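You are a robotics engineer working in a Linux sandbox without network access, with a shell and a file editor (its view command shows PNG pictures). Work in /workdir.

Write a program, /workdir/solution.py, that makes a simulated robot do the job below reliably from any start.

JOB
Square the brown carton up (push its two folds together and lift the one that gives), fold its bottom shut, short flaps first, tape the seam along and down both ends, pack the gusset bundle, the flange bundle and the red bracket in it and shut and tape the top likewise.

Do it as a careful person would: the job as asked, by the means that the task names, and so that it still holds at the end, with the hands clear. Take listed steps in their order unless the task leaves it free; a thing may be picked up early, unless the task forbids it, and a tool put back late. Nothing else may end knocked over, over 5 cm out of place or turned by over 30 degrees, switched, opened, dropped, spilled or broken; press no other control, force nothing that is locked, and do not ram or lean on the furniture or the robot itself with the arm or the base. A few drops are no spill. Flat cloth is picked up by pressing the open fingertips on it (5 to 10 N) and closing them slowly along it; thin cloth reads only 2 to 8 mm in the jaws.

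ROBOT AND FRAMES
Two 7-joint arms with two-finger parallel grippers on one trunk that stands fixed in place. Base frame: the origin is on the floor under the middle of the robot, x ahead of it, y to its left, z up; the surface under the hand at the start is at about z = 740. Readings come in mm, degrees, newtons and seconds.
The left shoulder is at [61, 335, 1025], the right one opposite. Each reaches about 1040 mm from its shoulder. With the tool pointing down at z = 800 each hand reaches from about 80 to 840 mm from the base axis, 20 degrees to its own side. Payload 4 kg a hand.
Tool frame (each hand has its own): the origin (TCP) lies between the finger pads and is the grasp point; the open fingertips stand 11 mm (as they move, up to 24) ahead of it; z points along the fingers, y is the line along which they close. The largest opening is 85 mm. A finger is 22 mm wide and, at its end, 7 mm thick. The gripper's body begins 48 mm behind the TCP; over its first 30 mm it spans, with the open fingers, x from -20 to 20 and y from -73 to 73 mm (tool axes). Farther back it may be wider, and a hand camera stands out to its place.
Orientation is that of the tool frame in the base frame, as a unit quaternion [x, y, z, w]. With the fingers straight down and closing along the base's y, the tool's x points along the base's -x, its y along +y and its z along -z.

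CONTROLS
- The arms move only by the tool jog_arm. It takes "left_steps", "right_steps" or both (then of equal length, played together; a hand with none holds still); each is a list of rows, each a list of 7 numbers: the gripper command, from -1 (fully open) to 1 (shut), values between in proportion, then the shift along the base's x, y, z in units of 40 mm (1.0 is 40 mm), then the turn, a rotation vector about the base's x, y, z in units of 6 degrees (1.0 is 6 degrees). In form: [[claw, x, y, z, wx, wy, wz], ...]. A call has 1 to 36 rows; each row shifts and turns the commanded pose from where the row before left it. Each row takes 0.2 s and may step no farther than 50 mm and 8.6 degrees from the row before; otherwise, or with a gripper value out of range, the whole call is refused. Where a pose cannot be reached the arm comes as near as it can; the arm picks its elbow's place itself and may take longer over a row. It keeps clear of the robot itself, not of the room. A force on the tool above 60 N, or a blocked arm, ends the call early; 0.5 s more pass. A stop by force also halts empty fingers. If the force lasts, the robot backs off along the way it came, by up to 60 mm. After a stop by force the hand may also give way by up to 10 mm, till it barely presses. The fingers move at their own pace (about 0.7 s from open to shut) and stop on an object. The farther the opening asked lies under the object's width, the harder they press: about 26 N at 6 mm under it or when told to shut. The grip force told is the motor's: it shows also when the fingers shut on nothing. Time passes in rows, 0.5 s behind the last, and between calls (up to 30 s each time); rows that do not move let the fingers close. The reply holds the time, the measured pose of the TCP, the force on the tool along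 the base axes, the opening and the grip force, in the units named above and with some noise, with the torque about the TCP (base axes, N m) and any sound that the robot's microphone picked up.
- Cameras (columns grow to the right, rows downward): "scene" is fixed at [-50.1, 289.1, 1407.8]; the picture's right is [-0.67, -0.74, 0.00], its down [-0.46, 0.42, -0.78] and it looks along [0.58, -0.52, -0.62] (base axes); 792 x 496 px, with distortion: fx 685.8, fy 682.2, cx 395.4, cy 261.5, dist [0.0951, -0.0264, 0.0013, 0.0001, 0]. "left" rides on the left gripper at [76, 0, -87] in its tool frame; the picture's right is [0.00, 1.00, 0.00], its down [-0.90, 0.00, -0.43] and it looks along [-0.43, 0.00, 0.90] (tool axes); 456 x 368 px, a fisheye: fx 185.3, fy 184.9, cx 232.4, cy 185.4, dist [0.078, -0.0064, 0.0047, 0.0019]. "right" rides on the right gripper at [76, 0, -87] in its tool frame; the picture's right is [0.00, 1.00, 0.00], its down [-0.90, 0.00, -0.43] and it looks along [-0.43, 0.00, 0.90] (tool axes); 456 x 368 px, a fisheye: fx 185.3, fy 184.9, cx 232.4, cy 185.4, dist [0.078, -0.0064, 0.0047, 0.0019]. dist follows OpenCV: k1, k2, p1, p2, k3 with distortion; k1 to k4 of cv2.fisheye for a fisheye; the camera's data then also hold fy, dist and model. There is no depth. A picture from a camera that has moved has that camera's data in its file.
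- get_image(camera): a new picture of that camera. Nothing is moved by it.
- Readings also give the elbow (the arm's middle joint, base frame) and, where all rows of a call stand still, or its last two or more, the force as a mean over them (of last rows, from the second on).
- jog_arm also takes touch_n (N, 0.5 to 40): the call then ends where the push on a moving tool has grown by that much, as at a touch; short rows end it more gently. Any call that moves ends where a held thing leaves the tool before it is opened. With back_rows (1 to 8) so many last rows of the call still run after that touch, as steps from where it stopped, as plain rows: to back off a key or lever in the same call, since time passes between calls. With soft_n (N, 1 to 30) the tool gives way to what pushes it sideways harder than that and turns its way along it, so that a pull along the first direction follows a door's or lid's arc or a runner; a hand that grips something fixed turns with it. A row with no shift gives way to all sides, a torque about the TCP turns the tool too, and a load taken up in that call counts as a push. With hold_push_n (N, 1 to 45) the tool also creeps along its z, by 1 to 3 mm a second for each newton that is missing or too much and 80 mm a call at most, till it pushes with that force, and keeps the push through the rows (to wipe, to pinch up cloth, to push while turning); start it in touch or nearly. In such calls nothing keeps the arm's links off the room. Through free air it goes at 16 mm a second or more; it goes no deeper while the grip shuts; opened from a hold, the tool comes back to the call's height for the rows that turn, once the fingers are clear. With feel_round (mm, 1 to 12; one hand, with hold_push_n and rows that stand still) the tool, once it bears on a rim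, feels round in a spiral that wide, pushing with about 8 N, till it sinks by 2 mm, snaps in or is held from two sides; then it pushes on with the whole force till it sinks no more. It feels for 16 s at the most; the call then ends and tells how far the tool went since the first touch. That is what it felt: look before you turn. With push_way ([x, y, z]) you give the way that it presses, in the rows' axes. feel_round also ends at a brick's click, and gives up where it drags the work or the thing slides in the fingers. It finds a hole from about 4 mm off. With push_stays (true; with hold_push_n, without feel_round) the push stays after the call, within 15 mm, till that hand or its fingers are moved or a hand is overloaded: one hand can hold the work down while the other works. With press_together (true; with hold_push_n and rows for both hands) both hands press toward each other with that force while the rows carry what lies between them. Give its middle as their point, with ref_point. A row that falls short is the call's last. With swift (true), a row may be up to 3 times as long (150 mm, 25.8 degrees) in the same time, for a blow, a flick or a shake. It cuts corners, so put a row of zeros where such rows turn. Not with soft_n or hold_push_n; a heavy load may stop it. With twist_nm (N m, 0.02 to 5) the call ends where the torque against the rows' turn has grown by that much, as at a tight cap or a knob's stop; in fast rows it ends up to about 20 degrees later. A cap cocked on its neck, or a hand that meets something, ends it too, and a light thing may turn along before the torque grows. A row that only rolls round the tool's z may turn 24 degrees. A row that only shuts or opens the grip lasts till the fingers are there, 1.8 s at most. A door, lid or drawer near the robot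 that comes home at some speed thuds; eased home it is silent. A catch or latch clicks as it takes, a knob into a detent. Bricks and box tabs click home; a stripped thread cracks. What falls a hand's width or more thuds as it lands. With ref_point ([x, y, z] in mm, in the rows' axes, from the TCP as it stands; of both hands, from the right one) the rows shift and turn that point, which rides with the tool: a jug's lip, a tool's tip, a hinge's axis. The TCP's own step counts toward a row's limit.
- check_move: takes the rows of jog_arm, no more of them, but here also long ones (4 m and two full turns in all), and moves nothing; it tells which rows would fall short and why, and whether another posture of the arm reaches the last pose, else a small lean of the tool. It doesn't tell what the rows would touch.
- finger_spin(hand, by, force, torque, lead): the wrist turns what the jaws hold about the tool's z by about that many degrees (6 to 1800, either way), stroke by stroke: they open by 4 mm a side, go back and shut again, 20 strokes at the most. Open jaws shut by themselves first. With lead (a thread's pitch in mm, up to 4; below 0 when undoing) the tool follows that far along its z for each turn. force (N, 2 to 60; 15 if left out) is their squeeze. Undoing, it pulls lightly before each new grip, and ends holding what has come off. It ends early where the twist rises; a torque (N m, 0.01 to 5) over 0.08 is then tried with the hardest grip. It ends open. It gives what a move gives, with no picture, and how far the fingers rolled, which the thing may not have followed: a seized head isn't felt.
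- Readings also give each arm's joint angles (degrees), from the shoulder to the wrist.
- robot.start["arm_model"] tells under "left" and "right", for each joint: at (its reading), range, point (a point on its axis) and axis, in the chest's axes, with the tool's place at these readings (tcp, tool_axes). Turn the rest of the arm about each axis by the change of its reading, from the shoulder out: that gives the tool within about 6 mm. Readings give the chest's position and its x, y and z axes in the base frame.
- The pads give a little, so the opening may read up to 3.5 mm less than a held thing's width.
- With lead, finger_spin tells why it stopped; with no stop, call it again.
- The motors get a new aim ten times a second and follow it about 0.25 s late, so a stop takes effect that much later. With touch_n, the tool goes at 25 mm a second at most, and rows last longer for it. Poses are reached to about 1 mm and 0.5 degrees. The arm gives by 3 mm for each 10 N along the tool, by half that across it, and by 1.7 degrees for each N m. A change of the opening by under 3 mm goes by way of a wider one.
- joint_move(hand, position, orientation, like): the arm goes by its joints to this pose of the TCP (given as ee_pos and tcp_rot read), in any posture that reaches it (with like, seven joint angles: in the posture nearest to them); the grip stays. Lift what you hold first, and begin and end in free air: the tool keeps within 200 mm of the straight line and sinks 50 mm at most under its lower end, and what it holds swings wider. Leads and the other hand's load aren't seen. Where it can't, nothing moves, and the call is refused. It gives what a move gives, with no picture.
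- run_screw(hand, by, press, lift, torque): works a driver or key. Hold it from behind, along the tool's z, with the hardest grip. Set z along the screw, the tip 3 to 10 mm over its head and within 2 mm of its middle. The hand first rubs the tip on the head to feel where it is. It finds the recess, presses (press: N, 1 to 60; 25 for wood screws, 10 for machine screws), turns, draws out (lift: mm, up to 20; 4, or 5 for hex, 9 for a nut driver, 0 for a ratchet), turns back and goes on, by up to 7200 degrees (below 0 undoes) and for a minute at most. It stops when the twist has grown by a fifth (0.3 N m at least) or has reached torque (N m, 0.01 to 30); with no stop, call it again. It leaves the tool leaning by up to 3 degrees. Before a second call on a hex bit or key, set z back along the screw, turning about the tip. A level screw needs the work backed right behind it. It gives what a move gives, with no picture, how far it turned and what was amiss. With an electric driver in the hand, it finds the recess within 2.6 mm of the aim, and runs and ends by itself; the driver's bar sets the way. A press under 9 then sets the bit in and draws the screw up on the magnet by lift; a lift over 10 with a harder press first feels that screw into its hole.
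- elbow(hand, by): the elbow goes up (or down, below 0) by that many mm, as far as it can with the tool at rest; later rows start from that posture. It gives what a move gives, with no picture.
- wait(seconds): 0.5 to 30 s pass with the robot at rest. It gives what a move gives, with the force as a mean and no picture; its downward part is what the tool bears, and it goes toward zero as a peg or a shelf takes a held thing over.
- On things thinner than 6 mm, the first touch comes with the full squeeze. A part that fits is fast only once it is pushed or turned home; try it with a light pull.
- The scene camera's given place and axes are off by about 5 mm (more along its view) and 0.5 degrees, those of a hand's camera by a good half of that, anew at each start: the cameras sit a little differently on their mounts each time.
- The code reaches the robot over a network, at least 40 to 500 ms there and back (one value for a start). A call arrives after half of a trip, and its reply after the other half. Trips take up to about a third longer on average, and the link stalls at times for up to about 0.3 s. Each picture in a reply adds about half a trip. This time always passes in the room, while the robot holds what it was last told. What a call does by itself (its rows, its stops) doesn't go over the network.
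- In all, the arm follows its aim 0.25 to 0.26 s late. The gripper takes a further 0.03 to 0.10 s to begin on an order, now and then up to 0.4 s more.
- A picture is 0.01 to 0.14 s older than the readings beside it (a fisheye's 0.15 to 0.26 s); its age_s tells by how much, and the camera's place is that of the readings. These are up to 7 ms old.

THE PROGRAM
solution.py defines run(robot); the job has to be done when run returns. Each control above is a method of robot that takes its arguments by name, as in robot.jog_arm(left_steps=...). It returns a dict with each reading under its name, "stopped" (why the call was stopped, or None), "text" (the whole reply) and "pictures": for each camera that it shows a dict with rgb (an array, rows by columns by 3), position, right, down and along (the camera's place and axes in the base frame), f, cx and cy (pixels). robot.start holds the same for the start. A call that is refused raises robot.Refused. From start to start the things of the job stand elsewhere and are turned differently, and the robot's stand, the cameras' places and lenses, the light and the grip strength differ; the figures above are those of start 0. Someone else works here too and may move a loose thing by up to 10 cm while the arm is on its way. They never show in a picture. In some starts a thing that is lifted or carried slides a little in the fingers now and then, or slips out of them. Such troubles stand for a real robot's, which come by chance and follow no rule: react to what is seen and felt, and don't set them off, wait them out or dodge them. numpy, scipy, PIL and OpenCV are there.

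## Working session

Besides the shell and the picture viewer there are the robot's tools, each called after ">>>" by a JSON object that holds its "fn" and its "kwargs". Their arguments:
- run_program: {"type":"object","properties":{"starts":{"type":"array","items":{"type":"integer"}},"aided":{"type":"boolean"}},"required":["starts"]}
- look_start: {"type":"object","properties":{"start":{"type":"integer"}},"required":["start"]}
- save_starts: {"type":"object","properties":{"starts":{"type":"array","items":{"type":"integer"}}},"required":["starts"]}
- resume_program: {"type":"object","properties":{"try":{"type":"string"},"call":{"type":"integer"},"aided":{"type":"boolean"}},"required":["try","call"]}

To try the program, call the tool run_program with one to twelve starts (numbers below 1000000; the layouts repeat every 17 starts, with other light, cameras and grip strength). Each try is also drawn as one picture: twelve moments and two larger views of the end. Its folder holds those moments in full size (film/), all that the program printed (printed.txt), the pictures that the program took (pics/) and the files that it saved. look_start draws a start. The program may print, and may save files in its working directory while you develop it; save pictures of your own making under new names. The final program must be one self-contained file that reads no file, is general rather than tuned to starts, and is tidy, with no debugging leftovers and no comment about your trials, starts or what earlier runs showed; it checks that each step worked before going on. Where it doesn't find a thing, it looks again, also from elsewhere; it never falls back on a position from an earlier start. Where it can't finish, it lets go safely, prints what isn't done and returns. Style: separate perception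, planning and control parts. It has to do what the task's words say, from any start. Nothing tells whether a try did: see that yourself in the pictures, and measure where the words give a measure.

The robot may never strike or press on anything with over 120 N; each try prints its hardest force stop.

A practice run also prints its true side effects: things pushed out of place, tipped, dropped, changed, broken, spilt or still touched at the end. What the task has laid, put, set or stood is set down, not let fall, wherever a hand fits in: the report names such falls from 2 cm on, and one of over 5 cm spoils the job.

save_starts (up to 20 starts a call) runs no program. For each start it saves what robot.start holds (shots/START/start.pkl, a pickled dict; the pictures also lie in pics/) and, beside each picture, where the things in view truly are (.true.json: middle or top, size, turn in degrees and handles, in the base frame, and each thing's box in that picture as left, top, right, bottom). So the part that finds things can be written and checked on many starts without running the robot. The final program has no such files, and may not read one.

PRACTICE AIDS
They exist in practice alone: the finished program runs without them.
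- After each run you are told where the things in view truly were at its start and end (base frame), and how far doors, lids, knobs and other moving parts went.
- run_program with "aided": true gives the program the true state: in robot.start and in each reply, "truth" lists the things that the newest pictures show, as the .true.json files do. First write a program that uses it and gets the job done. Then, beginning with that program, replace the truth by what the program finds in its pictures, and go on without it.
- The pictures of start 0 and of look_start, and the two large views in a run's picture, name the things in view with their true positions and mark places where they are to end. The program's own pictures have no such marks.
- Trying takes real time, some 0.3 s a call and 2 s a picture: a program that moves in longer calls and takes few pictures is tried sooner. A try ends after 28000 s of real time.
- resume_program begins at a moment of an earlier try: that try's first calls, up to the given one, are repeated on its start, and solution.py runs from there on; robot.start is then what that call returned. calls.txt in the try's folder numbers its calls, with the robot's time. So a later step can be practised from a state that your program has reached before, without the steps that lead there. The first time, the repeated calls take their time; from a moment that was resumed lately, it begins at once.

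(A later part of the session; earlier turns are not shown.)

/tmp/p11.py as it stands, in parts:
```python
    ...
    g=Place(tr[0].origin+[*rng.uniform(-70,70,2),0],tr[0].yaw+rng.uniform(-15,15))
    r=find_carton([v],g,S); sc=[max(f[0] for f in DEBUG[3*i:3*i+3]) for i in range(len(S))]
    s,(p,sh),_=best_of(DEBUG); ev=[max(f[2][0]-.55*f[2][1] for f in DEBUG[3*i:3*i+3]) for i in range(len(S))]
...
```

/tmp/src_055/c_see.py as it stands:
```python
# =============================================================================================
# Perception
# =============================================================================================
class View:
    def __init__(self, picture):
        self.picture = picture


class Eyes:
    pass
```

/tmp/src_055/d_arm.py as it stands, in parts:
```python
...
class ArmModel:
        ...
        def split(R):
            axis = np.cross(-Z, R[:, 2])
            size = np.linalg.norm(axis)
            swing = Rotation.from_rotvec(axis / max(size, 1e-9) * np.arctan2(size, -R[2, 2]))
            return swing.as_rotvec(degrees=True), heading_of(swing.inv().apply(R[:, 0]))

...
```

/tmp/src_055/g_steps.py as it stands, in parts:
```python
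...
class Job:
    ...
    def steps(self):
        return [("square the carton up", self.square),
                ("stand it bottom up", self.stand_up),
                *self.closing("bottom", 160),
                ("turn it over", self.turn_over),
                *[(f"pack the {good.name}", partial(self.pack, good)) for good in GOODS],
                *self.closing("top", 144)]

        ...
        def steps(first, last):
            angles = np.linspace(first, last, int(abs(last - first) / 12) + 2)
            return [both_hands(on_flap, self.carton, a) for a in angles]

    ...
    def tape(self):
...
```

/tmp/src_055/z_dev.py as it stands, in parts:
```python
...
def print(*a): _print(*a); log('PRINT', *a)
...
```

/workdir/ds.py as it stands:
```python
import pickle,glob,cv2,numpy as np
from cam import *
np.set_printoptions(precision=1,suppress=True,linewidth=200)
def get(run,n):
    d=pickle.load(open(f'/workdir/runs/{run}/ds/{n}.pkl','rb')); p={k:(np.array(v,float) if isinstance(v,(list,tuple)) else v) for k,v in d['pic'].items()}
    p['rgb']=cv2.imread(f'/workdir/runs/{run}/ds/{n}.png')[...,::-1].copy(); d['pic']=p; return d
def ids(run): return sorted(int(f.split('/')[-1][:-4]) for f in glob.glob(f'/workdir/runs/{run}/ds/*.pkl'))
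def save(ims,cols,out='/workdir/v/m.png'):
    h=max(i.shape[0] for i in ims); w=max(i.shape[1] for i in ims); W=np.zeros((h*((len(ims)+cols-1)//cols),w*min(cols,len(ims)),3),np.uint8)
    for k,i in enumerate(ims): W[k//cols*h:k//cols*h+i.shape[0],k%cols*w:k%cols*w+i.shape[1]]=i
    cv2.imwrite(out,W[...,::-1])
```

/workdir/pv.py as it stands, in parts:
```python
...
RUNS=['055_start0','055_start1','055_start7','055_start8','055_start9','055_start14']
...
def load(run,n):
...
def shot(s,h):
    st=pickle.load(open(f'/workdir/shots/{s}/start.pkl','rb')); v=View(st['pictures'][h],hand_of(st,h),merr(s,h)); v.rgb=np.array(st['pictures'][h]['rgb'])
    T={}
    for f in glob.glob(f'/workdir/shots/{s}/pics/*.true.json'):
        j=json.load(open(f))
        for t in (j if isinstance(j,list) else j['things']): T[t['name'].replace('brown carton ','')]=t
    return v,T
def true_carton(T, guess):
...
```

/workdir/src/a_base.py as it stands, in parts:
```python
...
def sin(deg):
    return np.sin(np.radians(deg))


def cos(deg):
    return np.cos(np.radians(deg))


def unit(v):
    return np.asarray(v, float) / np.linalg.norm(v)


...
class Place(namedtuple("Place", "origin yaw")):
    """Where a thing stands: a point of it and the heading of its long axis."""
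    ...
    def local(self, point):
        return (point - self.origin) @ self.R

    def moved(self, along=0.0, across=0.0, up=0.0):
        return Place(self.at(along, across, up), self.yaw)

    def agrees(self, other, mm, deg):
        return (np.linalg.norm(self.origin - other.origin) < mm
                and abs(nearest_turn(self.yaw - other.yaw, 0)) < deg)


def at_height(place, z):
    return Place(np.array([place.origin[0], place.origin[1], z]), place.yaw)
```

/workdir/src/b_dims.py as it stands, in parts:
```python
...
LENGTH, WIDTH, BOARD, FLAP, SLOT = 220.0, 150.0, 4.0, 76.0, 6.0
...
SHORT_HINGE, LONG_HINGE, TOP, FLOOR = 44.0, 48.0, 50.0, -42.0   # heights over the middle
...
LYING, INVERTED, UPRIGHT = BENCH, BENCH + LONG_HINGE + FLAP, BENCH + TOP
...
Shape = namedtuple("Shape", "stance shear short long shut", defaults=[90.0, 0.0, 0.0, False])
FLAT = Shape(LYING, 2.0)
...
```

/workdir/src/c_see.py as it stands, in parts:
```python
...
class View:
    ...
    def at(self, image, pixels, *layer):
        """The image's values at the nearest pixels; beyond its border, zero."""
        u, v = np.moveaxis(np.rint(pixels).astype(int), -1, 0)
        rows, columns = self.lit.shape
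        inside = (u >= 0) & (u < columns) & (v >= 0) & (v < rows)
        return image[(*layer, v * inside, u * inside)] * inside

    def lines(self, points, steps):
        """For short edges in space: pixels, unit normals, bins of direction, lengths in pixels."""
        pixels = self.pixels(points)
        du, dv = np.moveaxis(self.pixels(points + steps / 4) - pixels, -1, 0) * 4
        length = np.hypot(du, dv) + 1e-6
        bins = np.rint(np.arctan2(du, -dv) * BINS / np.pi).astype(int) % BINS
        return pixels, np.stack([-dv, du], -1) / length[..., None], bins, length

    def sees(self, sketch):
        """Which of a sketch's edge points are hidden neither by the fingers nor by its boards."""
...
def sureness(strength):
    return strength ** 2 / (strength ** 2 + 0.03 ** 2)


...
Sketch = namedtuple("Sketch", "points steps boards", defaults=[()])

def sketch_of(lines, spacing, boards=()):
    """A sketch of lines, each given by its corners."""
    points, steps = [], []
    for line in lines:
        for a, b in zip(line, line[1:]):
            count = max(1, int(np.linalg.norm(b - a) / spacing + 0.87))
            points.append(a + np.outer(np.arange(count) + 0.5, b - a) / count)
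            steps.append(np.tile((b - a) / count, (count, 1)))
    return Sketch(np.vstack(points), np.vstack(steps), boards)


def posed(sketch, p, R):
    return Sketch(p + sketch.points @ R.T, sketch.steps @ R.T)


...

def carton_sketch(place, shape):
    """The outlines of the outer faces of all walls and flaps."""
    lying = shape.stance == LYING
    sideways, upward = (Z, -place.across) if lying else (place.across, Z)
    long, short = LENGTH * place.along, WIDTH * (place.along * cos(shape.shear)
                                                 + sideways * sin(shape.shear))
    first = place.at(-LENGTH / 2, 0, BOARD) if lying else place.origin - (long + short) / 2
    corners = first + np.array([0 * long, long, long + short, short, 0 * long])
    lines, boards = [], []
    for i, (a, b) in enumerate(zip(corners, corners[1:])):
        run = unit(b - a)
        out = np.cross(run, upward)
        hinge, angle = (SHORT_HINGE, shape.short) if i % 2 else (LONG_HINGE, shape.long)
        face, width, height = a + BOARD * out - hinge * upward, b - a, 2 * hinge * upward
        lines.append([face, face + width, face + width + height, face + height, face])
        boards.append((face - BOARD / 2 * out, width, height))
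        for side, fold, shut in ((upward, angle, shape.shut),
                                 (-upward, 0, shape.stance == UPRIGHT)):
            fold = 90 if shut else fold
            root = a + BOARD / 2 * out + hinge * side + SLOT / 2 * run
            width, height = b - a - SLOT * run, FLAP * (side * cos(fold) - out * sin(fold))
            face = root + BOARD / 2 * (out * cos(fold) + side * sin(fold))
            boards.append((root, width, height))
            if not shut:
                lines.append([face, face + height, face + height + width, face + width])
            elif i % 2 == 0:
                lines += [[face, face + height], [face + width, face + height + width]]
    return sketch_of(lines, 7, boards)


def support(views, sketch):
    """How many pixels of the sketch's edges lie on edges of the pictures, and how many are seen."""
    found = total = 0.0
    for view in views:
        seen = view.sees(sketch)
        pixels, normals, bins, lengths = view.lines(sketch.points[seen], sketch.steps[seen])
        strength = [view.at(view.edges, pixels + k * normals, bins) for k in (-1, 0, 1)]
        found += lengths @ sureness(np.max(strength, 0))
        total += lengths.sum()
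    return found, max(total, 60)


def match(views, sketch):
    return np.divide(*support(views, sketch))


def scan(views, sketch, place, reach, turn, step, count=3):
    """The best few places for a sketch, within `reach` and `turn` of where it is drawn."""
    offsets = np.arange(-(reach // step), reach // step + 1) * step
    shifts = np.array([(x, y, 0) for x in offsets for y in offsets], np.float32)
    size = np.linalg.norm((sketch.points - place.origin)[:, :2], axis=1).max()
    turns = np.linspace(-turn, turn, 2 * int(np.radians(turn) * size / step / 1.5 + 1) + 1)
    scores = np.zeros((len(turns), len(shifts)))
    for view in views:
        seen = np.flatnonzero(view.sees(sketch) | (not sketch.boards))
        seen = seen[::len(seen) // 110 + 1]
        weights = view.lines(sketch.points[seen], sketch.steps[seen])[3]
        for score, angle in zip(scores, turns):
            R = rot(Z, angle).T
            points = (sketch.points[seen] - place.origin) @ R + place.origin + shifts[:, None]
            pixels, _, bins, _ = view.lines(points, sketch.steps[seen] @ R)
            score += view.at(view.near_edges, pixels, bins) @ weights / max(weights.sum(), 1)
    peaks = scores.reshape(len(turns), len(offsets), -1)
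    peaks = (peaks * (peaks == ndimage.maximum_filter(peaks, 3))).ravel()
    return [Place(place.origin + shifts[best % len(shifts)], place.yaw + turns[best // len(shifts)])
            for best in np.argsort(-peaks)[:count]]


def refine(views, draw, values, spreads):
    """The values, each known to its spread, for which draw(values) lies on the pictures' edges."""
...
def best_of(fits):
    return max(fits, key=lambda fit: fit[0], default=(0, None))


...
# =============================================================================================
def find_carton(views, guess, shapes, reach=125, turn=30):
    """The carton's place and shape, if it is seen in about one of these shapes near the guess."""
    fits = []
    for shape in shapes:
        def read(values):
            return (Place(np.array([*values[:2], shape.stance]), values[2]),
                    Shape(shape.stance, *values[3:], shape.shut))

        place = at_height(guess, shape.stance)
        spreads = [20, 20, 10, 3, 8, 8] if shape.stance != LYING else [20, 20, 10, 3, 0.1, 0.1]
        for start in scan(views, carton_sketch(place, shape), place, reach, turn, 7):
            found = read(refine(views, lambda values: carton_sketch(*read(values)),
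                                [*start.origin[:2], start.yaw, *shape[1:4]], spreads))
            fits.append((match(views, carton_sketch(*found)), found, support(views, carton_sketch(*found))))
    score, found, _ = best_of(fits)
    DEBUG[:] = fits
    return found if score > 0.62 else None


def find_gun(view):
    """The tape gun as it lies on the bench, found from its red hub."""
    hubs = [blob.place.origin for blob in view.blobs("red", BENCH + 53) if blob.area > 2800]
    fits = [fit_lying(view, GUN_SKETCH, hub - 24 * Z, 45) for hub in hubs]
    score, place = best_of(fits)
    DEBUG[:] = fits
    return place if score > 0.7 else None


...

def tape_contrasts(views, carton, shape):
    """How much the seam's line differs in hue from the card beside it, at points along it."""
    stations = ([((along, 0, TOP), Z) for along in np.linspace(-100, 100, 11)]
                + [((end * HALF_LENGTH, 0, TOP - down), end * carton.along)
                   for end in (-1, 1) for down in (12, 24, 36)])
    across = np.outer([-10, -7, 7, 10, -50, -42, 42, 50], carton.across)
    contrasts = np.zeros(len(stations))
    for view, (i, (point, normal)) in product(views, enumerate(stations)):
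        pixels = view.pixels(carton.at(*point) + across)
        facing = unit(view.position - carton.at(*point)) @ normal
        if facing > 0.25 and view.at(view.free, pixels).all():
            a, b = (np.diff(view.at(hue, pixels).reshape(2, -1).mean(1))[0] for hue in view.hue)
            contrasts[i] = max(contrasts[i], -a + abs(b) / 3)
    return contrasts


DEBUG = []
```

View /workdir/v/m.png

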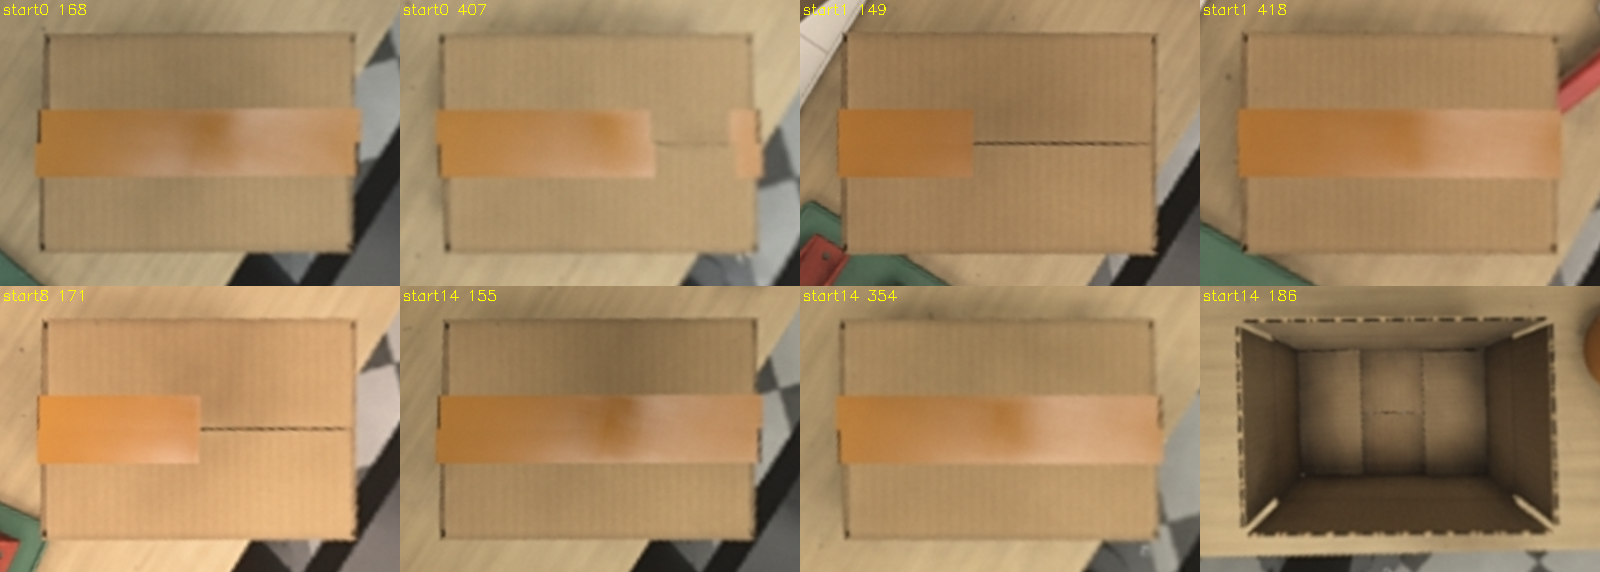

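```bash
cd /workdir; python3 - <<'E'
s=open('src/c_see.py').read()
old=s[s.index('def support(views, sketch):'):s.index('def scan(')]
new='''def match(views, sketch):
    """How surely the sketch's visible edges lie on edges of the pictures, from 0 to 1."""
    support = total = 0.0
    for view in views:
        seen = view.sees(sketch)
        pixels, normals, bins, lengths = view.lines(sketch.points[seen], sketch.steps[seen])
        strength = [view.at(view.edges, pixels + k * normals, bins) for k in (-1, 0, 1)]
        support += lengths @ sureness(np.max(strength, 0))
        total += lengths.sum()
    return support / max(total, 60)


'''
s=s.replace(old,new)
old=s[s.index('def find_carton('):s.index('def find_gun(')]
new='''def fit_carton(views, guess, shape, reach, turn):
    """(match, (Place, Shape)) of the carton, in about this shape and within reach of the guess."""
    def read(values):
        return (Place(np.array([*values[:2], shape.stance]), values[2]),
                Shape(shape.stance, *values[3:], shape.shut))

    place = at_height(guess, shape.stance)
    starts = scan(views, carton_sketch(place, shape), place, reach, turn, min(7, reach / 4), 4)
    spreads = [20, 20, 10, 3] + [0.1 if shape.stance == LYING else 8] * 2
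    fits = [read(refine(views, lambda values: carton_sketch(*read(values)),
                        [*start.origin[:2], start.yaw, *shape[1:4]], spreads))
            for start in [place, *starts]]
    DEBUG[:] = [(match(views, carton_sketch(*found)), found) for found in fits]
    return best_of((match(views, carton_sketch(*found)), found) for found in fits)


'''
s=s.replace(old,new)
open('src/c_see.py','w').write(s)
E
cat > /tmp/p13.py <<'E'
exec(open('/workdir/pv.py').read())
rng=np.random.default_rng(0)
for run in RUNS[int(sys.argv[1])::2]:
  I=ids(run)
  for n in I:
    d=get(run,n)
    if not d['tag'].startswith('carton_stayed') or d['camera']!='left': continue
    V=[load(run,n)]
    if n+1 in I and get(run,n+1)['camera']=='right' and get(run,n+1)['tag']==d['tag']: V.append(load(run,n+1))
    T={}; [T.update(v.T) for v in V]; tr=true_carton(T,V[0].guess)
    if not tr: continue
    t0=time.time(); sh=tr[1]; sh=sh._replace(shear=sh.shear+rng.uniform(-2,2))
    g=Place(tr[0].origin+[*rng.uniform(-7,7,2),0],tr[0].yaw+rng.uniform(-2,2))
    s,(p,sh2)=fit_carton(V,g,sh,12,3); t=time.time()-t0
    W=[]
    for dx,dy in ((30,0),(0,30),(-45,0),(0,-75),(80,0)):
        w,(p2,_)=fit_carton(V,tr[0].moved(dx,dy),sh,12,3); W.append(w if not p2.agrees(tr[0],8,4) else 0)
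    print(run[4:],n,'<'.join(x[:6] for x in d['tag'].split('<')[-3:]),len(V),'sc',round(s,2),'moved',np.round(np.array(W)*100).astype(int),'err',tr[0].local(p.origin)[:2],round(p.yaw-tr[0].yaw,1),np.round(np.array(sh2[1:4])-tr[1][1:4]),f'{t:.1f}s',flush=True)
E
(python3 /tmp/p13.py 0 > /tmp/o0 2>&1 & python3 /tmp/p13.py 1 > /tmp/o1 2>&1; wait); cat /tmp/o0 /tmp/o1 | sort -k3,3 -s | cut -c1-150
```

```text
start0 109 carton<lay_ta<tape 1 sc 0.95 moved [68  0 65 44 55] err [0.7 0. ] -0.4 [0. 0. 1.] 0.4s
start0 354 carton<lay_ta<tape 1 sc 0.84 moved [61  0 55 50 55] err [0.9 1.2] -0.5 [  0. -13.   1.] 0.4s
start7 87 carton<lay_ta<tape 1 sc 0.93 moved [68  0 58 43 57] err [1.3 1.3] -0.6 [0. 1. 0.] 0.6s
start1 89 carton<lay_ta<tape 1 sc 0.94 moved [68  0 67 50 54] err [-0.5  0.2] -0.8 [0. 0. 1.] 0.4s
start1 310 carton<lay_ta<tape 1 sc 0.8 moved [60  0 58 53 56] err [-0.8  0.7] -0.0 [ -0. -18.   1.] 0.5s
start1 362 carton<lay_ta<tape 1 sc 0.89 moved [ 0  0 48 57 49] err [-1.7  0.5] -0.3 [-0.  0.  0.] 0.5s
start8 112 carton<lay_ta<tape 1 sc 0.94 moved [66  0 63 44 52] err [-1.   1.5] 0.1 [0. 0. 1.] 0.9s
start8 316 carton<lay_ta<tape 1 sc 0.86 moved [58  0 57 50 54] err [-0.8  1.8] 0.4 [ 0. -6.  1.] 0.4s
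start14 93 carton<lay_ta<tape 1 sc 0.95 moved [70  0 64 43 58] err [-3.4  2.1] -0.2 [0. 0. 1.] 0.4s
start14 304 carton<lay_ta<tape 1 sc 0.88 moved [66  0 61 45 60] err [-4.1  2. ] 0.3 [-0. -7.  1.] 0.3s
start0 253 carton<pack 1 sc 0.84 moved [50 60 52 35 42] err [-0.2  0.9] 0.4 [ 0. -0.  0.] 0.6s
start0 272 carton<pack 1 sc 0.86 moved [55 62 55 36 42] err [-1.9  1.6] 0.3 [0. 2. 1.] 0.6s
start0 291 carton<pack 1 sc 0.81 moved [56 59 56 38 41] err [0.3 2.2] 0.1 [ 0. -0.  1.] 0.5s
start1 192 carton<pack 1 sc 0.8 moved [50 64 52 28 48] err [-0.5  1.3] -1.2 [0. 1. 1.] 0.6s
start1 211 carton<pack 1 sc 0.82 moved [55 61 52 37 47] err [-2.6  0.5] -0.4 [0. 2. 1.] 0.6s
start1 230 carton<pack 1 sc 0.78 moved [52 59 51 39 46] err [-2.3  0.2] -0.3 [1. 2. 3.] 0.6s
start8 216 carton<pack 1 sc 0.8 moved [56 63 47 31 42] err [-1.1  2.3] 0.8 [-1.  1.  1.] 0.7s
start8 237 carton<pack 1 sc 0.81 moved [55 61 54 37 41] err [-1.4  1.8] 0.7 [0. 1. 1.] 0.6s
start8 256 carton<pack 1 sc 0.79 moved [52 60 52 36 35] err [-3.3  2.5] 0.3 [1. 2. 1.] 1.2s
start14 199 carton<pack 1 sc 0.83 moved [58 63 65 31 46] err [-2.1  3.3] 0.4 [0. 0. 2.] 0.3s
start14 218 carton<pack 1 sc 0.87 moved [57 67 67 39 47] err [-2.3  2.7] 0.0 [1. 0. 2.] 0.4s
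start14 239 carton<pack 1 sc 0.82 moved [61 61 65 42 47] err [-2.7  2.1] 0.1 [0. 0. 1.] 0.3s
start0 6 carton<reach_<square 2 sc 0.92 moved [76  0 23 66 17] err [-2.4 -0.3] 0.2 [-2.  0.  0.] 0.6s
start7 7 carton<reach_<square 2 sc 0.92 moved [ 0  0 22 67 26] err [-1.5 -0.2] 0.6 [-1.  0.  0.] 0.6s
start1 7 carton<reach_<square 2 sc 0.93 moved [ 0 76 64 70 56] err [-1.1 -1.4] 0.8 [-1. -0.  0.] 0.9s
start8 28 carton<reach_<square 2 sc 0.92 moved [70 71 24 69 30] err [0.8 0.6] 0.3 [-1. -0.  0.] 0.8s
start14 9 carton<reach_<square 2 sc 0.93 moved [69 80 22 63 29] err [-3.1 -0.1] 0.4 [-1.  0.  0.] 0.7s
start0 22 reach_<carry<stand_ 2 sc 0.87 moved [59  0 32 59 28] err [-3.7 -0.2] -0.5 [-2.  0.  0.] 0.6s
start7 23 reach_<carry<stand_ 2 sc 0.89 moved [58  0 34 58 34] err [-2.4 -0.3] -0.7 [-1.  0.  0.] 1.0s
start1 23 reach_<carry<stand_ 2 sc 0.89 moved [49  0 38 58 37] err [-2.2 -1.7] 0.1 [-1. -0.  0.] 0.5s
start14 25 reach_<carry<stand_ 2 sc 0.89 moved [50 66 36 57 36] err [-4.3  0.1] 0.2 [-1. -0.  0.] 0.6s
start0 173 reach_<carry<turn_o 2 sc 0.88 moved [58  0 47 45 38] err [ 1.1 -0.4] 0.1 [0. 0. 0.] 0.6s
start0 187 reach_<carry<turn_o 2 sc 0.88 moved [53 49 31 37 28] err [-1.9 -0.3] 0.0 [0. 0. 0.] 0.6s
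start0 197 reach_<carry<turn_o 2 sc 0.89 moved [54 50 35 38 28] err [-1.8 -0.6] 0.2 [-0.  0.  0.] 0.8s
start0 206 reach_<carry<turn_o 2 sc 0.9 moved [62 61 49 43 34] err [-1.7 -1. ] 0.2 [1. 0. 0.] 0.9s
start0 214 reach_<carry<turn_o 2 sc 0.83 moved [52 51 40 40 45] err [-0.7 -0.5] 0.6 [1. 0. 0.] 0.8s
start0 227 reach_<carry<turn_o 2 sc 0.89 moved [56 48 32 37 25] err [-0.7 -0.6] -0.0 [-1.  0.  0.] 0.7s
start1 154 reach_<carry<turn_o 2 sc 0.89 moved [ 0 64 43 40 38] err [ 1.1 -1.7] 0.9 [-0.  0.  0.] 0.5s
start1 166 reach_<carry<turn_o 2 sc 0.92 moved [58 54 38 37 28] err [-0.4 -2.3] 0.2 [-0.  0.  0.] 0.8s
start8 176 reach_<carry<turn_o 2 sc 0.87 moved [47  0 47 39 41] err [0.2 1.3] 0.5 [0. 0. 0.] 0.9s
start8 188 reach_<carry<turn_o 2 sc 0.91 moved [65 56 37 33 28] err [-0.7  0.5] 0.8 [0. 0. 0.] 1.3s
start14 160 reach_<carry<turn_o 2 sc 0.9 moved [50  0 44 45 40] err [-1.3 -0.3] 1.1 [-1.  0.  0.] 0.5s
start14 173 reach_<carry<turn_o 2 sc 0.91 moved [53 48 35 38 26] err [-1.2  0.2] 0.9 [-1.  0.  0.] 0.5s
start0 52 reach_<fold<fold_l 2 sc 0.85 moved [63 60 58 36 53] err [-1.7 -0.2] -0.3 [-0.  2.  1.] 0.7s
start0 315 reach_<fold<fold_l 2 sc 0.85 moved [65 61 57 37 56] err [-1.2  2. ] 0.1 [-0.  2.  0.] 0.6s
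start7 51 reach_<fold<fold_l 2 sc 0.86 moved [69 48 57 36 52] err [-0.2 -0.4] -0.0 [-0.  1.  2.] 1.2s
start1 52 reach_<fold<fold_l 2 sc 0.84 moved [62 54 58 37 52] err [ 0.7 -2. ] -0.7 [1. 1. 2.] 0.9s
start1 254 reach_<fold<fold_l 2 sc 0.84 moved [65 57 59 34 54] err [-0.3  0.7] -0.4 [0. 1. 1.] 0.9s
start8 75 reach_<fold<fold_l 2 sc 0.84 moved [64 57 58 37 50] err [-0.7  0.1] -0.4 [-0.  2.  1.] 0.6s
start8 280 reach_<fold<fold_l 2 sc 0.84 moved [67 66 55 37 54] err [-0.9  0.8] 0.1 [-0.  3.  1.] 1.2s
start14 53 reach_<fold<fold_l 2 sc 0.83 moved [63 53 61 38 46] err [-1.6 -0.1] -1.1 [-0.  1.  0.] 0.5s
start14 263 reach_<fold<fold_l 2 sc 0.86 moved [66 53 61 40 56] err [-1.2 -0.6] -0.2 [-0.  2.  1.] 0.5s
start0 40 reach_<fold<fold_s 2 sc 0.85 moved [48 49 39 30 30] err [-1.4  0.5] 0.1 [0. 2. 2.] 0.7s
start0 302 reach_<fold<fold_s 2 sc 0.91 moved [59 65 38 38 33] err [-1.7  1. ] 0.3 [-1.  0.  1.] 0.6s
start7 39 reach_<fold<fold_s 2 sc 0.88 moved [46 45 36 32 30] err [-1.5 -0.3] -0.7 [-0.  0.  2.] 1.0s
start1 40 reach_<fold<fold_s 2 sc 0.83 moved [51 47 44 30 29] err [-1.8 -2. ] 0.2 [-1.  0.  0.] 0.8s
start1 241 reach_<fold<fold_s 2 sc 0.9 moved [63 52 44 34 35] err [-0.1 -1.1] 0.7 [0. 1. 1.] 0.9s
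start8 63 reach_<fold<fold_s 2 sc 0.84 moved [ 0 61 38 29 30] err [-1.3  1.9] 0.3 [-1. -1.  1.] 0.7s
start8 267 reach_<fold<fold_s 2 sc 0.92 moved [69 70 40 35 33] err [-1.7  2.7] 0.6 [-1. -1.  2.] 1.7s
start14 41 reach_<fold<fold_s 2 sc 0.86 moved [46 62 42 35 29] err [-2.1  0.8] 0.8 [-2.  0.  0.] 0.8s
start14 250 reach_<fold<fold_s 2 sc 0.92 moved [63 69 41 37 38] err [-0.9  0.4] 1.4 [-1. -1.  1.] 0.5s
start0 66 reach_<slide_<tape 2 sc 0.86 moved [46 65 38 38 24] err [-1.1 -0.3] 1.2 [1. 0. 0.] 0.7s
start0 329 reach_<slide_<tape 2 sc 0.95 moved [54 67 38 49 27] err [-1.1 -0.8] 1.4 [ 1. -0.  0.] 0.6s
start7 64 reach_<slide_<tape 2 sc 0.9 moved [54 62 45 36 29] err [-0.6 -1.5] 0.2 [1. 0. 0.] 0.8s
start1 65 reach_<slide_<tape 2 sc 0.88 moved [48 44 46 28 24] err [-0.7 -1.8] 0.2 [0. 0. 0.] 0.7s
start1 267 reach_<slide_<tape 2 sc 0.97 moved [54 58 40 40 31] err [-0.  -1.1] 0.4 [-0.  0.  0.] 0.8s
start8 88 reach_<slide_<tape 2 sc 0.85 moved [45 57 40 29 28] err [0.6 1.6] 0.8 [ 1. -0.  0.] 1.2s
start8 293 reach_<slide_<tape 2 sc 0.97 moved [58 64 34 44 29] err [0.1 1.7] 0.7 [0. 0. 0.] 0.7s
start14 67 reach_<slide_<tape 2 sc 0.87 moved [46 63 42 29 23] err [-1.4  0.3] 0.9 [-1.  0.  0.] 0.8s
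start14 278 reach_<slide_<tape 2 sc 0.97 moved [54 55 40 43 30] err [-0.9  0.5] 1.3 [-1. -0.  0.] 0.5s
```

```bash
cd /workdir; python3 - <<'E'
s=open('src/c_see.py').read()
old=s[s.index('def carton_sketch('):s.index('def match(')]
new='''def carton_sketch(place, shape):
    """The outlines of the outer faces of all walls and flaps; a crease counts as it is bent."""
    lying = shape.stance == LYING
    sideways, upward = (Z, -place.across) if lying else (place.across, Z)
    long, short = LENGTH * place.along, WIDTH * (place.along * cos(shape.shear)
                                                 + sideways * sin(shape.shear))
    first = place.at(-LENGTH / 2, 0, BOARD) if lying else place.origin - (long + short) / 2
    corners = first + np.array([0 * long, long, long + short, short, 0 * long])
    lines, weights, boards = [], [], []
    for i, (a, b) in enumerate(zip(corners, corners[1:])):
        run = unit(b - a)
        out = np.cross(run, upward)
        hinge, angle = (SHORT_HINGE, shape.short) if i % 2 else (LONG_HINGE, shape.long)
        ends = [corner + BOARD * out for corner in (a, b)]
        boards.append((a + BOARD / 2 * out - hinge * upward, b - a, 2 * hinge * upward))
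        for side, fold, shut in ((upward, angle, shape.shut),
                                 (-upward, 0, shape.stance == UPRIGHT)):
            fold = 90 if shut else fold
            root = a + BOARD / 2 * out + hinge * side + SLOT / 2 * run
            width, height = b - a - SLOT * run, FLAP * (side * cos(fold) - out * sin(fold))
            boards.append((root, width, height))
            face = root + BOARD / 2 * (out * cos(fold) + side * sin(fold))
            edges = [[end, end + hinge * side] for end in ends]
            if not shut or i % 2 == 0:
                edges += [[face, face + height], [face + width, face + width + height]]
            if not shut:
                edges.append([face + height, face + height + width])
            lines += [[end + hinge * side for end in ends], *edges]
            weights += [np.interp(fold, [10, 40], [0.2, 1])] + [1] * len(edges)
    return sketch_of(lines, 7, weights, boards)


'''
s=s.replace(old,new)
old=s[s.index('def sketch_of('):s.index('def posed(')]
new='''def sketch_of(lines, spacing, weights=None, boards=()):
    """A sketch of lines, each given by its corners."""
    points, steps = [], []
    for line, weight in zip(lines, weights or [1] * len(lines)):
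        for a, b in zip(line, line[1:]):
            count = max(1, int(np.linalg.norm(b - a) / spacing + 0.87))
            points.append(a + np.outer(np.arange(count) + 0.5, b - a) / count)
            steps.append(np.tile(weight * (b - a) / count, (count, 1)))
    return Sketch(np.vstack(points), np.vstack(steps), boards)


'''
s=s.replace(old,new)
s=s.replace('def find_gun(view):','''def find_carton(views, guess, shapes, reach=125, turn=30):
    """The carton's place and shape, if it is seen in about one of these shapes near the guess."""
    fits = [fit_carton(views, guess, shape, reach, turn) for shape in shapes]
    DEBUG[:] = fits
    # From above, the rim of the open carton has the outline of the shut one, but no tape.
    score, found = best_of((score, found) for score, found in fits
                           if not found[1].shut or found[1].stance == LYING
                           or tape_contrasts(views, found[0]).max() > 0.1)
    return found if score > 0.72 else None


def find_gun(view):''')
s=s.replace("def tape_contrasts(views, carton, shape):","def tape_contrasts(views, carton):")
open('src/c_see.py','w').write(s)
p=open('/tmp/p11.py').read()
a=p.index("    r=find_carton"); 
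p=p[:a]+'''    r=find_carton([v],g,S); sc=[f[0] for f in DEBUG]
    p,sh=r or best_of(DEBUG)[1]
    print(run[4:],n,d['tag'][19:35],'sc',np.round(np.array(sc)*100),'FOUND' if r else 'none','err',tr[0].local(p.origin),round(p.yaw-tr[0].yaw,1),np.array(sh[1:4]),'true',np.array(tr[1][1:4]),f'{time.time()-t0:.1f}s',flush=True)
'''
open('/tmp/p11.py','w').write(p)
E
(python3 /tmp/p11.py 0 > /tmp/o0 2>&1 & python3 /tmp/p11.py 1 > /tmp/o1 2>&1; wait); cat /tmp/o0 /tmp/o1 | sort -s -k3,3 | cut -c1-150
(python3 /tmp/p13.py 0 > /tmp/o0 2>&1 & python3 /tmp/p13.py 1 > /tmp/o1 2>&1; wait); cat /tmp/o0 /tmp/o1 | python3 -c "
import sys,re,collections,numpy as np
D=collections.defaultdict(list)
for l in sys.stdin:
    m=re.match(r'\S+ \d+ (\S+) \d sc (\S+) moved \[(.*?)\] err \[(.*?)\] (\S+)',l)
    if not m: print(l); continue
    D[m[1]].append((float(m[2]),max(map(int,m[3].split())),*np.abs(np.array(m[4].split(),float)),abs(float(m[5]))))
for k,v in D.items(): v=np.array(v); print(k,v[:,0].min(),v[:,1:].max(0))
"
```

```text
start0 61 fold_long sc [92. 53.] FOUND err [-3. -1.  0.] 0.5 [87.4 97.4 55.7] true [87.4 96.6 53.4] 1.4s
start0 325 fold_long sc [86. 56.] FOUND err [-2.5 -0.6  0. ] 0.2 [91.7 84.3 55.3] true [91.6 88.3 53.2] 1.9s
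start7 60 fold_long sc [93. 53.] FOUND err [ 0.7 -0.1  0. ] -0.1 [87.7 96.8 55.4] true [87.7 97.6 53.4] 1.7s
start1 62 fold_long sc [91. 65.] FOUND err [-0.4 -0.4  0. ] -0.5 [87.6 94.9 54.5] true [87.7 97.6 53.4] 1.6s
start1 264 fold_long sc [82. 65.] FOUND err [-0.8 -0.1  0. ] 0.1 [90.2 73.7 54.9] true [90.3 87.4 53.3] 1.8s
start8 84 fold_long sc [92. 55.] FOUND err [-2.8  1.1  0. ] -0.2 [88.8 95.6 55.4] true [88.6 97.5 53.5] 1.7s
start8 290 fold_long sc [88. 57.] FOUND err [-2.7  2.1  0. ] 0.1 [90.5 85.6 54.9] true [90.6 87.7 53.2] 1.6s
start14 63 fold_long sc [93. 56.] FOUND err [-1.7  0.2  0. ] -0.4 [87.5 96.3 55.4] true [87.4 98.3 53.4] 1.8s
start14 274 fold_long sc [90. 57.] FOUND err [-2.3  0.7  0. ] 0.3 [91.1 91.8 54.9] true [91.3 88.1 53.2] 1.5s
start0 50 fold_short sc [92. 66. 51.] FOUND err [-2.  -0.8  0. ] -0.1 [ 87.7 100.6   0.3] true [87.8 96.7  0.1] 2.2s
start0 312 fold_short sc [91. 70. 55.] FOUND err [-2.5  1.3  0. ] 1.0 [90.5 90.4  1.2] true [91.6 87.4 -1.1] 2.6s
start7 49 fold_short sc [94. 68. 58.] FOUND err [0.6 0.  0. ] 0.1 [ 87.6 101.8   0.9] true [87.6 97.6  0.1] 2.2s
start1 50 fold_short sc [93. 52. 52.] FOUND err [-0.1  0.   0. ] -0.3 [ 87.8 100.3   1.9] true [87.8 97.7  0. ] 2.7s
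start1 251 fold_short sc [95. 73. 64.] FOUND err [-0.5  0.7  0. ] 0.2 [90.1 89.2  1.7] true [90.2 87.  -0.6] 2.4s
start8 73 fold_short sc [93. 63. 59.] FOUND err [-2.5  2.1  0. ] -0.2 [88.4 99.1  0.7] true [88.4 97.5  0. ] 3.0s
start8 277 fold_short sc [94. 73. 59.] FOUND err [-2.7  3.4  0. ] -0.0 [90.5 88.4  0.6] true [90.6 87.1 -0.8] 2.3s
start14 51 fold_short sc [91. 64. 61.] FOUND err [-2.6  1.7  0. ] -1.0 [87.9 96.7  0.9] true [ 87.3 107.    0. ] 2.5s
start14 260 fold_short sc [93. 71. 61.] FOUND err [-2.1  1.1  0. ] 0.2 [90.9 90.   0.4] true [91.3 87.4 -1.3] 2.3s
start0 211 reach_carton<car sc [63. 92. 76.] FOUND err [-2.9 -1.5  0. ] 0.5 [86.8 90.  90. ] true [88.4 95.4 90.5] 2.6s
start0 3 square sc [87. 44. 49.] FOUND err [-3.8  1.2  0. ] 0.4 [ 1. -0.  0.] true [2. 0. 0.] 2.8s
start0 17 square sc [40. 41. 92.] FOUND err [-14.4   1.1   0. ] 0.4 [75.2  0.   0. ] true [80.4  0.   0. ] 3.1s
start7 3 square sc [88. 47. 51.] FOUND err [0.8 1.6 0. ] 0.8 [ 4.2 -0.   0. ] true [2. 0. 0.] 3.1s
start7 18 square sc [49. 43. 92.] FOUND err [-10.8   0.7   0. ] 0.1 [76.1  0.   0. ] true [80.7  0.   0. ] 3.2s
start1 4 square sc [88. 75. 57.] FOUND err [-2.4  1.7  0. ] 0.4 [2.5 0.  0. ] true [2. 0. 0.] 3.5s
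start1 19 square sc [50. 48. 94.] FOUND err [-2.3  0.1  0. ] -0.0 [79.8 -0.   0. ] true [80.6  0.   0. ] 3.5s
start8 24 square sc [87. 64. 45.] FOUND err [-6.9  1.7  0. ] 0.1 [3.7 0.  0. ] true [2. 0. 0.] 4.1s
start8 40 square sc [48. 44. 92.] FOUND err [-8.7  2.4  0. ] 0.0 [78.8  0.  -0. ] true [81.7  0.   0. ] 3.9s
start14 4 square sc [86. 44. 47.] FOUND err [-3.8  2.2  0. ] 0.1 [ 3.1 -0.   0. ] true [2. 0. 0.] 3.1s
start14 20 square sc [44. 44. 91.] FOUND err [-9.5  1.8  0. ] -0.2 [77.4  0.   0. ] true [80.4  0.   0. ] 3.2s
start0 37 stand_up sc [86. 67.] FOUND err [-3.8  1.   0. ] -0.2 [89.7  3.   1.8] true [89.4  0.   0.1] 1.5s
start7 36 stand_up sc [90. 71.] FOUND err [0.4 1.8 0. ] -0.5 [88.3  1.1  2. ] true [88.1  0.   0.1] 1.6s
start1 37 stand_up sc [87. 73.] FOUND err [0.1 1.4 0. ] -0.1 [90.9  0.2 -0.1] true [90.1  0.   0. ] 1.8s
start8 60 stand_up sc [90. 72.] FOUND err [-0.5  3.2  0. ] -0.4 [91.3  1.5  1.1] true [89.5  0.   0. ] 2.3s
start14 38 stand_up sc [85. 68.] FOUND err [-0.4  2.8  0. ] -0.2 [90.8  1.   1.3] true [88.4  0.   0. ] 1.7s
start0 168 tape sc [91. 74.] FOUND err [ 0.5 -2.2  0. ] -0.3 [88.8 90.  90. ] true [88.3 96.5 90.5] 1.5s
start0 407 tape sc [91. 76.] FOUND err [-1.2 -2.   0. ] -0.3 [91.3 90.  90. ] true [91.5 90.  90.3] 1.8s
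start1 149 tape sc [90. 64.] FOUND err [-0.7 -0.8  0. ] 0.6 [90. 90. 90.] true [89.9 97.7 90.7] 1.5s
start1 418 tape sc [91. 79.] FOUND err [-0.3 -0.3  0. ] 0.1 [90. 90. 90.] true [90.1 90.  90.3] 1.6s
start8 171 tape sc [91. 67.] FOUND err [-3.  -0.3  0. ] -0.0 [89.6 90.  90. ] true [89.4 97.4 90.7] 1.5s
start14 155 tape sc [89. 82.] FOUND err [-3.4 -1.5  0. ] -0.2 [87.1 90.  90. ] true [88.7 98.3 90.7] 1.5s
start14 354 tape sc [91. 81.] FOUND err [-1.5 -0.9  0. ] -0.3 [91.1 90.  90. ] true [91.2 90.  90.3] 1.5s
start0 240 turn_over sc [84. 88. 77.] FOUND err [-4.2 -5.4  0. ] 1.7 [89.3  2.2 -1.7] true [91.5  0.   0.1] 2.8s
start1 179 turn_over sc [90. 90. 68.] FOUND err [-2.1  1.   0. ] -0.3 [90.6  1.9  2.4] true [90.2  0.   0.6] 2.4s
start8 203 turn_over sc [84. 89. 77.] FOUND err [-5.1 -3.6  0. ] 0.8 [90.1  2.5 -2.7] true [90.5  0.4  0.7] 2.4s
start14 186 turn_over sc [82. 87. 72.] FOUND err [-2.3 -5.   0. ] 1.3 [91.3  0.8 -2.4] true [91.3  0.   0.9] 2.4s
carton<reach_<square 0.93 [82.   3.1  1.5  0.7]
reach_<carry<stand_ 0.94 [64.   4.5  2.6  0.4]
reach_<fold<fold_s 0.93 [76.   2.   2.   1.2]
reach_<fold<fold_l 0.89 [70.   1.7  2.1  1.3]
reach_<slide_<tape 0.94 [71.   1.1  1.9  1.4]
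carton<lay_ta<tape 0.79 [71.   4.1  2.1  0.8]
reach_<carry<turn_o 0.92 [68.   1.6  2.3  1.2]
carton<pack 0.83 [68.   5.   3.2  1.2]
```

```bash
cd /workdir; sed -i 's/return found if score > 0.72 else None/return found if score > 0.75 else None/' src/c_see.py; cat > /tmp/p14.py <<'E'
exec(open('/workdir/pv.py').read())
g=Place(np.array([440.,-160,740]),-90.)
for s in range(int(sys.argv[1]),37,2):
    (a,T),(b,_)=shot(s,'left'),shot(s,'right')
    r=find_carton([a,b],g,[FLAT]); sc=DEBUG[0][0]; p=DEBUG[0][1][0]
    r2=find_carton([a,b],Place(p.at(150),p.yaw+180),[FLAT],40,10)
    c=T.get('brown carton'); bw=T.get('back wall')
    print(s,round(sc,2),'flipped',round(DEBUG[0][0],2),p.origin[:2],round(p.yaw,1),'err',p.local(np.array(c['centre']))[:2] if c else ('bw',p.local(np.array(bw['centre']))[:2]-[150,0]),flush=True)
E
(python3 /tmp/p14.py 0 > /tmp/o0 2>&1 & python3 /tmp/p14.py 1 > /tmp/o1 2>&1; wait); cat /tmp/o0 /tmp/o1 | sort -n
sed -i 's/w,(p2,_)=fit_carton(V,tr\[0\].moved(dx,dy),sh,12,3)/w,(p2,_)=fit_carton(V,tr[0].moved(dx,dy),sh,125,30)/; s/fit_carton(V,g,sh,12,3)/fit_carton(V,g,sh,125,30)/; s/for dx,dy in ((30,0),(0,30),(-45,0),(0,-75),(80,0))/for dx,dy in ((30,0),(0,30),(0,-75))/; s/for run in RUNS\[int(sys.argv\[1\])::2\]/for run in RUNS[4+int(sys.argv[1])-4*(sys.argv[1]=="0"):][:1]/' /tmp/p13.py
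(python3 /tmp/p13.py 0 > /tmp/o0 2>&1 & python3 /tmp/p13.py 1 > /tmp/o1 2>&1; wait); cat /tmp/o0 /tmp/o1 | cut -c1-130
```

```text
0 0.86 flipped 0.72 [ 458.1 -195.8] -68.0 err [2.6 3.2]
1 0.86 flipped 0.66 [ 360.6 -203.8] -96.5 err [0.7 4.5]
2 0.86 flipped 0.69 [ 408.  -140.4] -88.5 err [0.7 3. ]
3 0.9 flipped 0.74 [ 407.3 -134.1] -111.8 err ('bw', array([-0.9,  1.2]))
4 0.87 flipped 0.69 [ 423.3 -169.5] -65.9 err [0.7 0.4]
5 0.86 flipped 0.69 [ 489.1 -170.7] -108.6 err ('bw', array([-1.4,  1.4]))
6 0.88 flipped 0.68 [ 414.  -199.2] -98.4 err ('bw', array([0.2, 2. ]))
7 0.85 flipped 0.7 [488.3 -78.4] -65.4 err [2.5 4. ]
8 0.84 flipped 0.67 [ 499.4 -232. ] -95.0 err ('bw', array([-2.5,  0.5]))
9 0.86 flipped 0.66 [ 431.1 -121.9] -109.6 err ('bw', array([-0.3,  3.3]))
10 0.83 flipped 0.67 [456.4 -93.4] -76.2 err [1.  1.4]
11 0.85 flipped 0.68 [ 529.3 -166.9] -83.2 err [-0.5  3.8]
12 0.88 flipped 0.71 [ 365.8 -112.3] -75.4 err [-2.2  0.8]
13 0.85 flipped 0.71 [ 412.6 -179.3] -89.6 err [-1.3  1.4]
14 0.86 flipped 0.67 [ 488.1 -124.3] -74.9 err [-0.3  0. ]
15 0.87 flipped 0.68 [ 438.1 -178.8] -90.5 err [1.1 1.9]
16 0.86 flipped 0.67 [ 393.4 -166. ] -109.0 err [-0.8  2.5]
17 0.84 flipped 0.68 [ 460.8 -198.4] -68.6 err [-0.9  1.6]
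18 0.87 flipped 0.67 [ 363.  -204.6] -96.7 err ('bw', array([0.1, 2.4]))
19 0.85 flipped 0.68 [ 408.9 -140.4] -88.7 err [0.7 2.1]
20 0.88 flipped 0.71 [ 408.4 -133.4] -111.9 err [ 0.7 -0.2]
21 0.86 flipped 0.65 [ 421.3 -169.6] -66.5 err [1.4 2.3]
22 0.84 flipped 0.66 [ 490.2 -170.2] -108.3 err ('bw', array([-0.6, -0.4]))
23 0.84 flipped 0.66 [ 413.2 -200.8] -98.5 err [-1.2  2.7]
24 0.85 flipped 0.68 [491.4 -78.5] -65.5 err [1.2 1.2]
25 0.86 flipped 0.69 [ 498.6 -230.7] -95.0 err ('bw', array([-1.4,  2.2]))
26 0.87 flipped 0.65 [ 431.1 -122.5] -109.2 err [-0.8  3.9]
27 0.84 flipped 0.68 [455.  -95.7] -76.1 err [-0.9  3.3]
28 0.85 flipped 0.67 [ 529.9 -165.9] -83.0 err [-0.5  3.2]
29 0.89 flipped 0.71 [ 364.4 -109.8] -75.1 err [0.6 1.5]
30 0.86 flipped 0.64 [ 412.9 -177.7] -90.2 err [0.2 1.1]
31 0.85 flipped 0.69 [ 486.1 -122.2] -75.0 err [2.3 1.4]
32 0.85 flipped 0.67 [ 439.2 -179.5] -90.1 err [0.5 1.8]
33 0.87 flipped 0.7 [ 393.2 -164.4] -109.2 err [0.6 3.2]
34 0.84 flipped 0.7 [ 458.9 -195.2] -68.6 err [2.8 2.3]
35 0.87 flipped 0.71 [ 363.7 -205.7] -96.6 err [-0.9  1.2]
36 0.85 flipped 0.67 [ 408.8 -140.3] -88.5 err [0.8 2.2]
start0 6 carton<reach_<square 2 sc 0.94 moved [0 0 0] err [-2.4 -0.3] 0.2 [-2.  0.  0.] 2.3s
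start0 22 reach_<carry<stand_ 2 sc 0.94 moved [0 0 0] err [-3.7 -0.2] 0.2 [-2. -0.  0.] 1.8s
start0 40 reach_<fold<fold_s 2 sc 0.93 moved [0 0 0] err [-2.1  0.7] -0.3 [-1.  0.  2.] 1.8s
start0 52 reach_<fold<fold_l 2 sc 0.9 moved [0 0 0] err [-1.6 -0.1] -0.2 [-0.  2.  1.] 1.8s
start0 66 reach_<slide_<tape 2 sc 0.94 moved [0 0 0] err [-1.  -0.3] 1.2 [1. 0. 0.] 1.3s
start0 109 carton<lay_ta<tape 1 sc 0.94 moved [0 0 0] err [0.7 0. ] -0.4 [0. 0. 1.] 0.8s
start0 173 reach_<carry<turn_o 2 sc 0.95 moved [0 0 0] err [ 0.8 -0.3] 0.3 [0. 0. 0.] 1.1s
start0 187 reach_<carry<turn_o 2 sc 0.92 moved [0 0 0] err [-1.7 -0.4] -0.1 [-0.  0.  0.] 1.2s
start0 197 reach_<carry<turn_o 2 sc 0.93 moved [0 0 0] err [-1.5 -0.6] 0.2 [-1.  0.  0.] 1.5s
start0 206 reach_<carry<turn_o 2 sc 0.93 moved [0 0 0] err [-1.4 -0.9] 0.1 [0. 0. 0.] 1.5s
start0 214 reach_<carry<turn_o 2 sc 0.92 moved [0 0 0] err [-1.  -0.5] 0.6 [1. 0. 0.] 1.2s
start0 227 reach_<carry<turn_o 2 sc 0.92 moved [0 0 0] err [-0.9 -0.6] -0.1 [-1.  0.  0.] 1.1s
start0 253 carton<pack 1 sc 0.85 moved [0 0 0] err [-2.9  4.1] -0.5 [0. 2. 3.] 0.7s
start0 272 carton<pack 1 sc 0.89 moved [0 0 0] err [0.7 1.7] 0.2 [ 1. -0.  1.] 0.6s
start0 291 carton<pack 1 sc 0.84 moved [0 0 0] err [2.5 2.1] 0.1 [-1.  2.  1.] 0.7s
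start0 302 reach_<fold<fold_s 2 sc 0.95 moved [0 0 0] err [-0.7  1. ] 0.4 [-1.  0.  0.] 1.0s
start0 315 reach_<fold<fold_l 2 sc 0.89 moved [0 0 0] err [-1.1  2.1] 0.1 [-0.  2.  0.] 1.5s
start0 329 reach_<slide_<tape 2 sc 0.94 moved [0 0 0] err [-0.3 -0.5] 0.9 [ 1. -0.  0.] 1.2s
start0 354 carton<lay_ta<tape 1 sc 0.84 moved [0 0 0] err [0.9 1.1] -0.5 [  0. -14.   1.] 0.8s
start14 9 carton<reach_<square 2 sc 0.94 moved [0 0 0] err [-3.  -0.4] 0.3 [-1.  0.  0.] 2.1s
start14 25 reach_<carry<stand_ 2 sc 0.95 moved [0 0 0] err [-4.3 -0.2] 0.5 [-1.  0.  0.] 1.8s
start14 41 reach_<fold<fold_s 2 sc 0.94 moved [0 0 0] err [-2.   0.8] 0.8 [-2.  0.  0.] 1.3s
start14 53 reach_<fold<fold_l 2 sc 0.89 moved [0 0 0] err [-1.6 -1.1] -1.6 [0. 1. 0.] 1.7s
start14 67 reach_<slide_<tape 2 sc 0.96 moved [0 0 0] err [-1.1  0.4] 0.9 [-1.  0.  0.] 1.3s
start14 93 carton<lay_ta<tape 1 sc 0.95 moved [0 0 0] err [-3.4  2.1] -0.2 [0. 0. 1.] 0.8s
start14 160 reach_<carry<turn_o 2 sc 0.97 moved [0 0 0] err [-1.6 -0.3] 1.2 [-1.  0.  0.] 1.0s
start14 173 reach_<carry<turn_o 2 sc 0.94 moved [0 0 0] err [-0.8  0.2] 0.8 [-1.  0.  0.] 1.4s
start14 199 carton<pack 1 sc 0.86 moved [0 0 0] err [-1.9  3.2] 0.4 [-0. -0.  2.] 0.7s
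start14 218 carton<pack 1 sc 0.89 moved [0 0 0] err [-0.   2.3] 0.2 [-1.  2.  2.] 0.8s
start14 239 carton<pack 1 sc 0.85 moved [0 0 0] err [-2.6  2. ] 0.1 [0. 0. 1.] 1.0s
start14 250 reach_<fold<fold_s 2 sc 0.96 moved [0 0 0] err [-1.3  0.4] 1.2 [-1. -1.  1.] 1.1s
start14 263 reach_<fold<fold_l 2 sc 0.9 moved [0 0 0] err [-1.2 -0.6] -0.3 [-0.  2.  1.] 1.0s
start14 278 reach_<slide_<tape 2 sc 0.97 moved [0 0 0] err [-0.7  0.6] 1.5 [-1.  0.  0.] 1.0s
start14 304 carton<lay_ta<tape 1 sc 0.86 moved [0 0 0] err [-3.9  1.8] -0.1 [  0. -14.   1.] 0.6s
```

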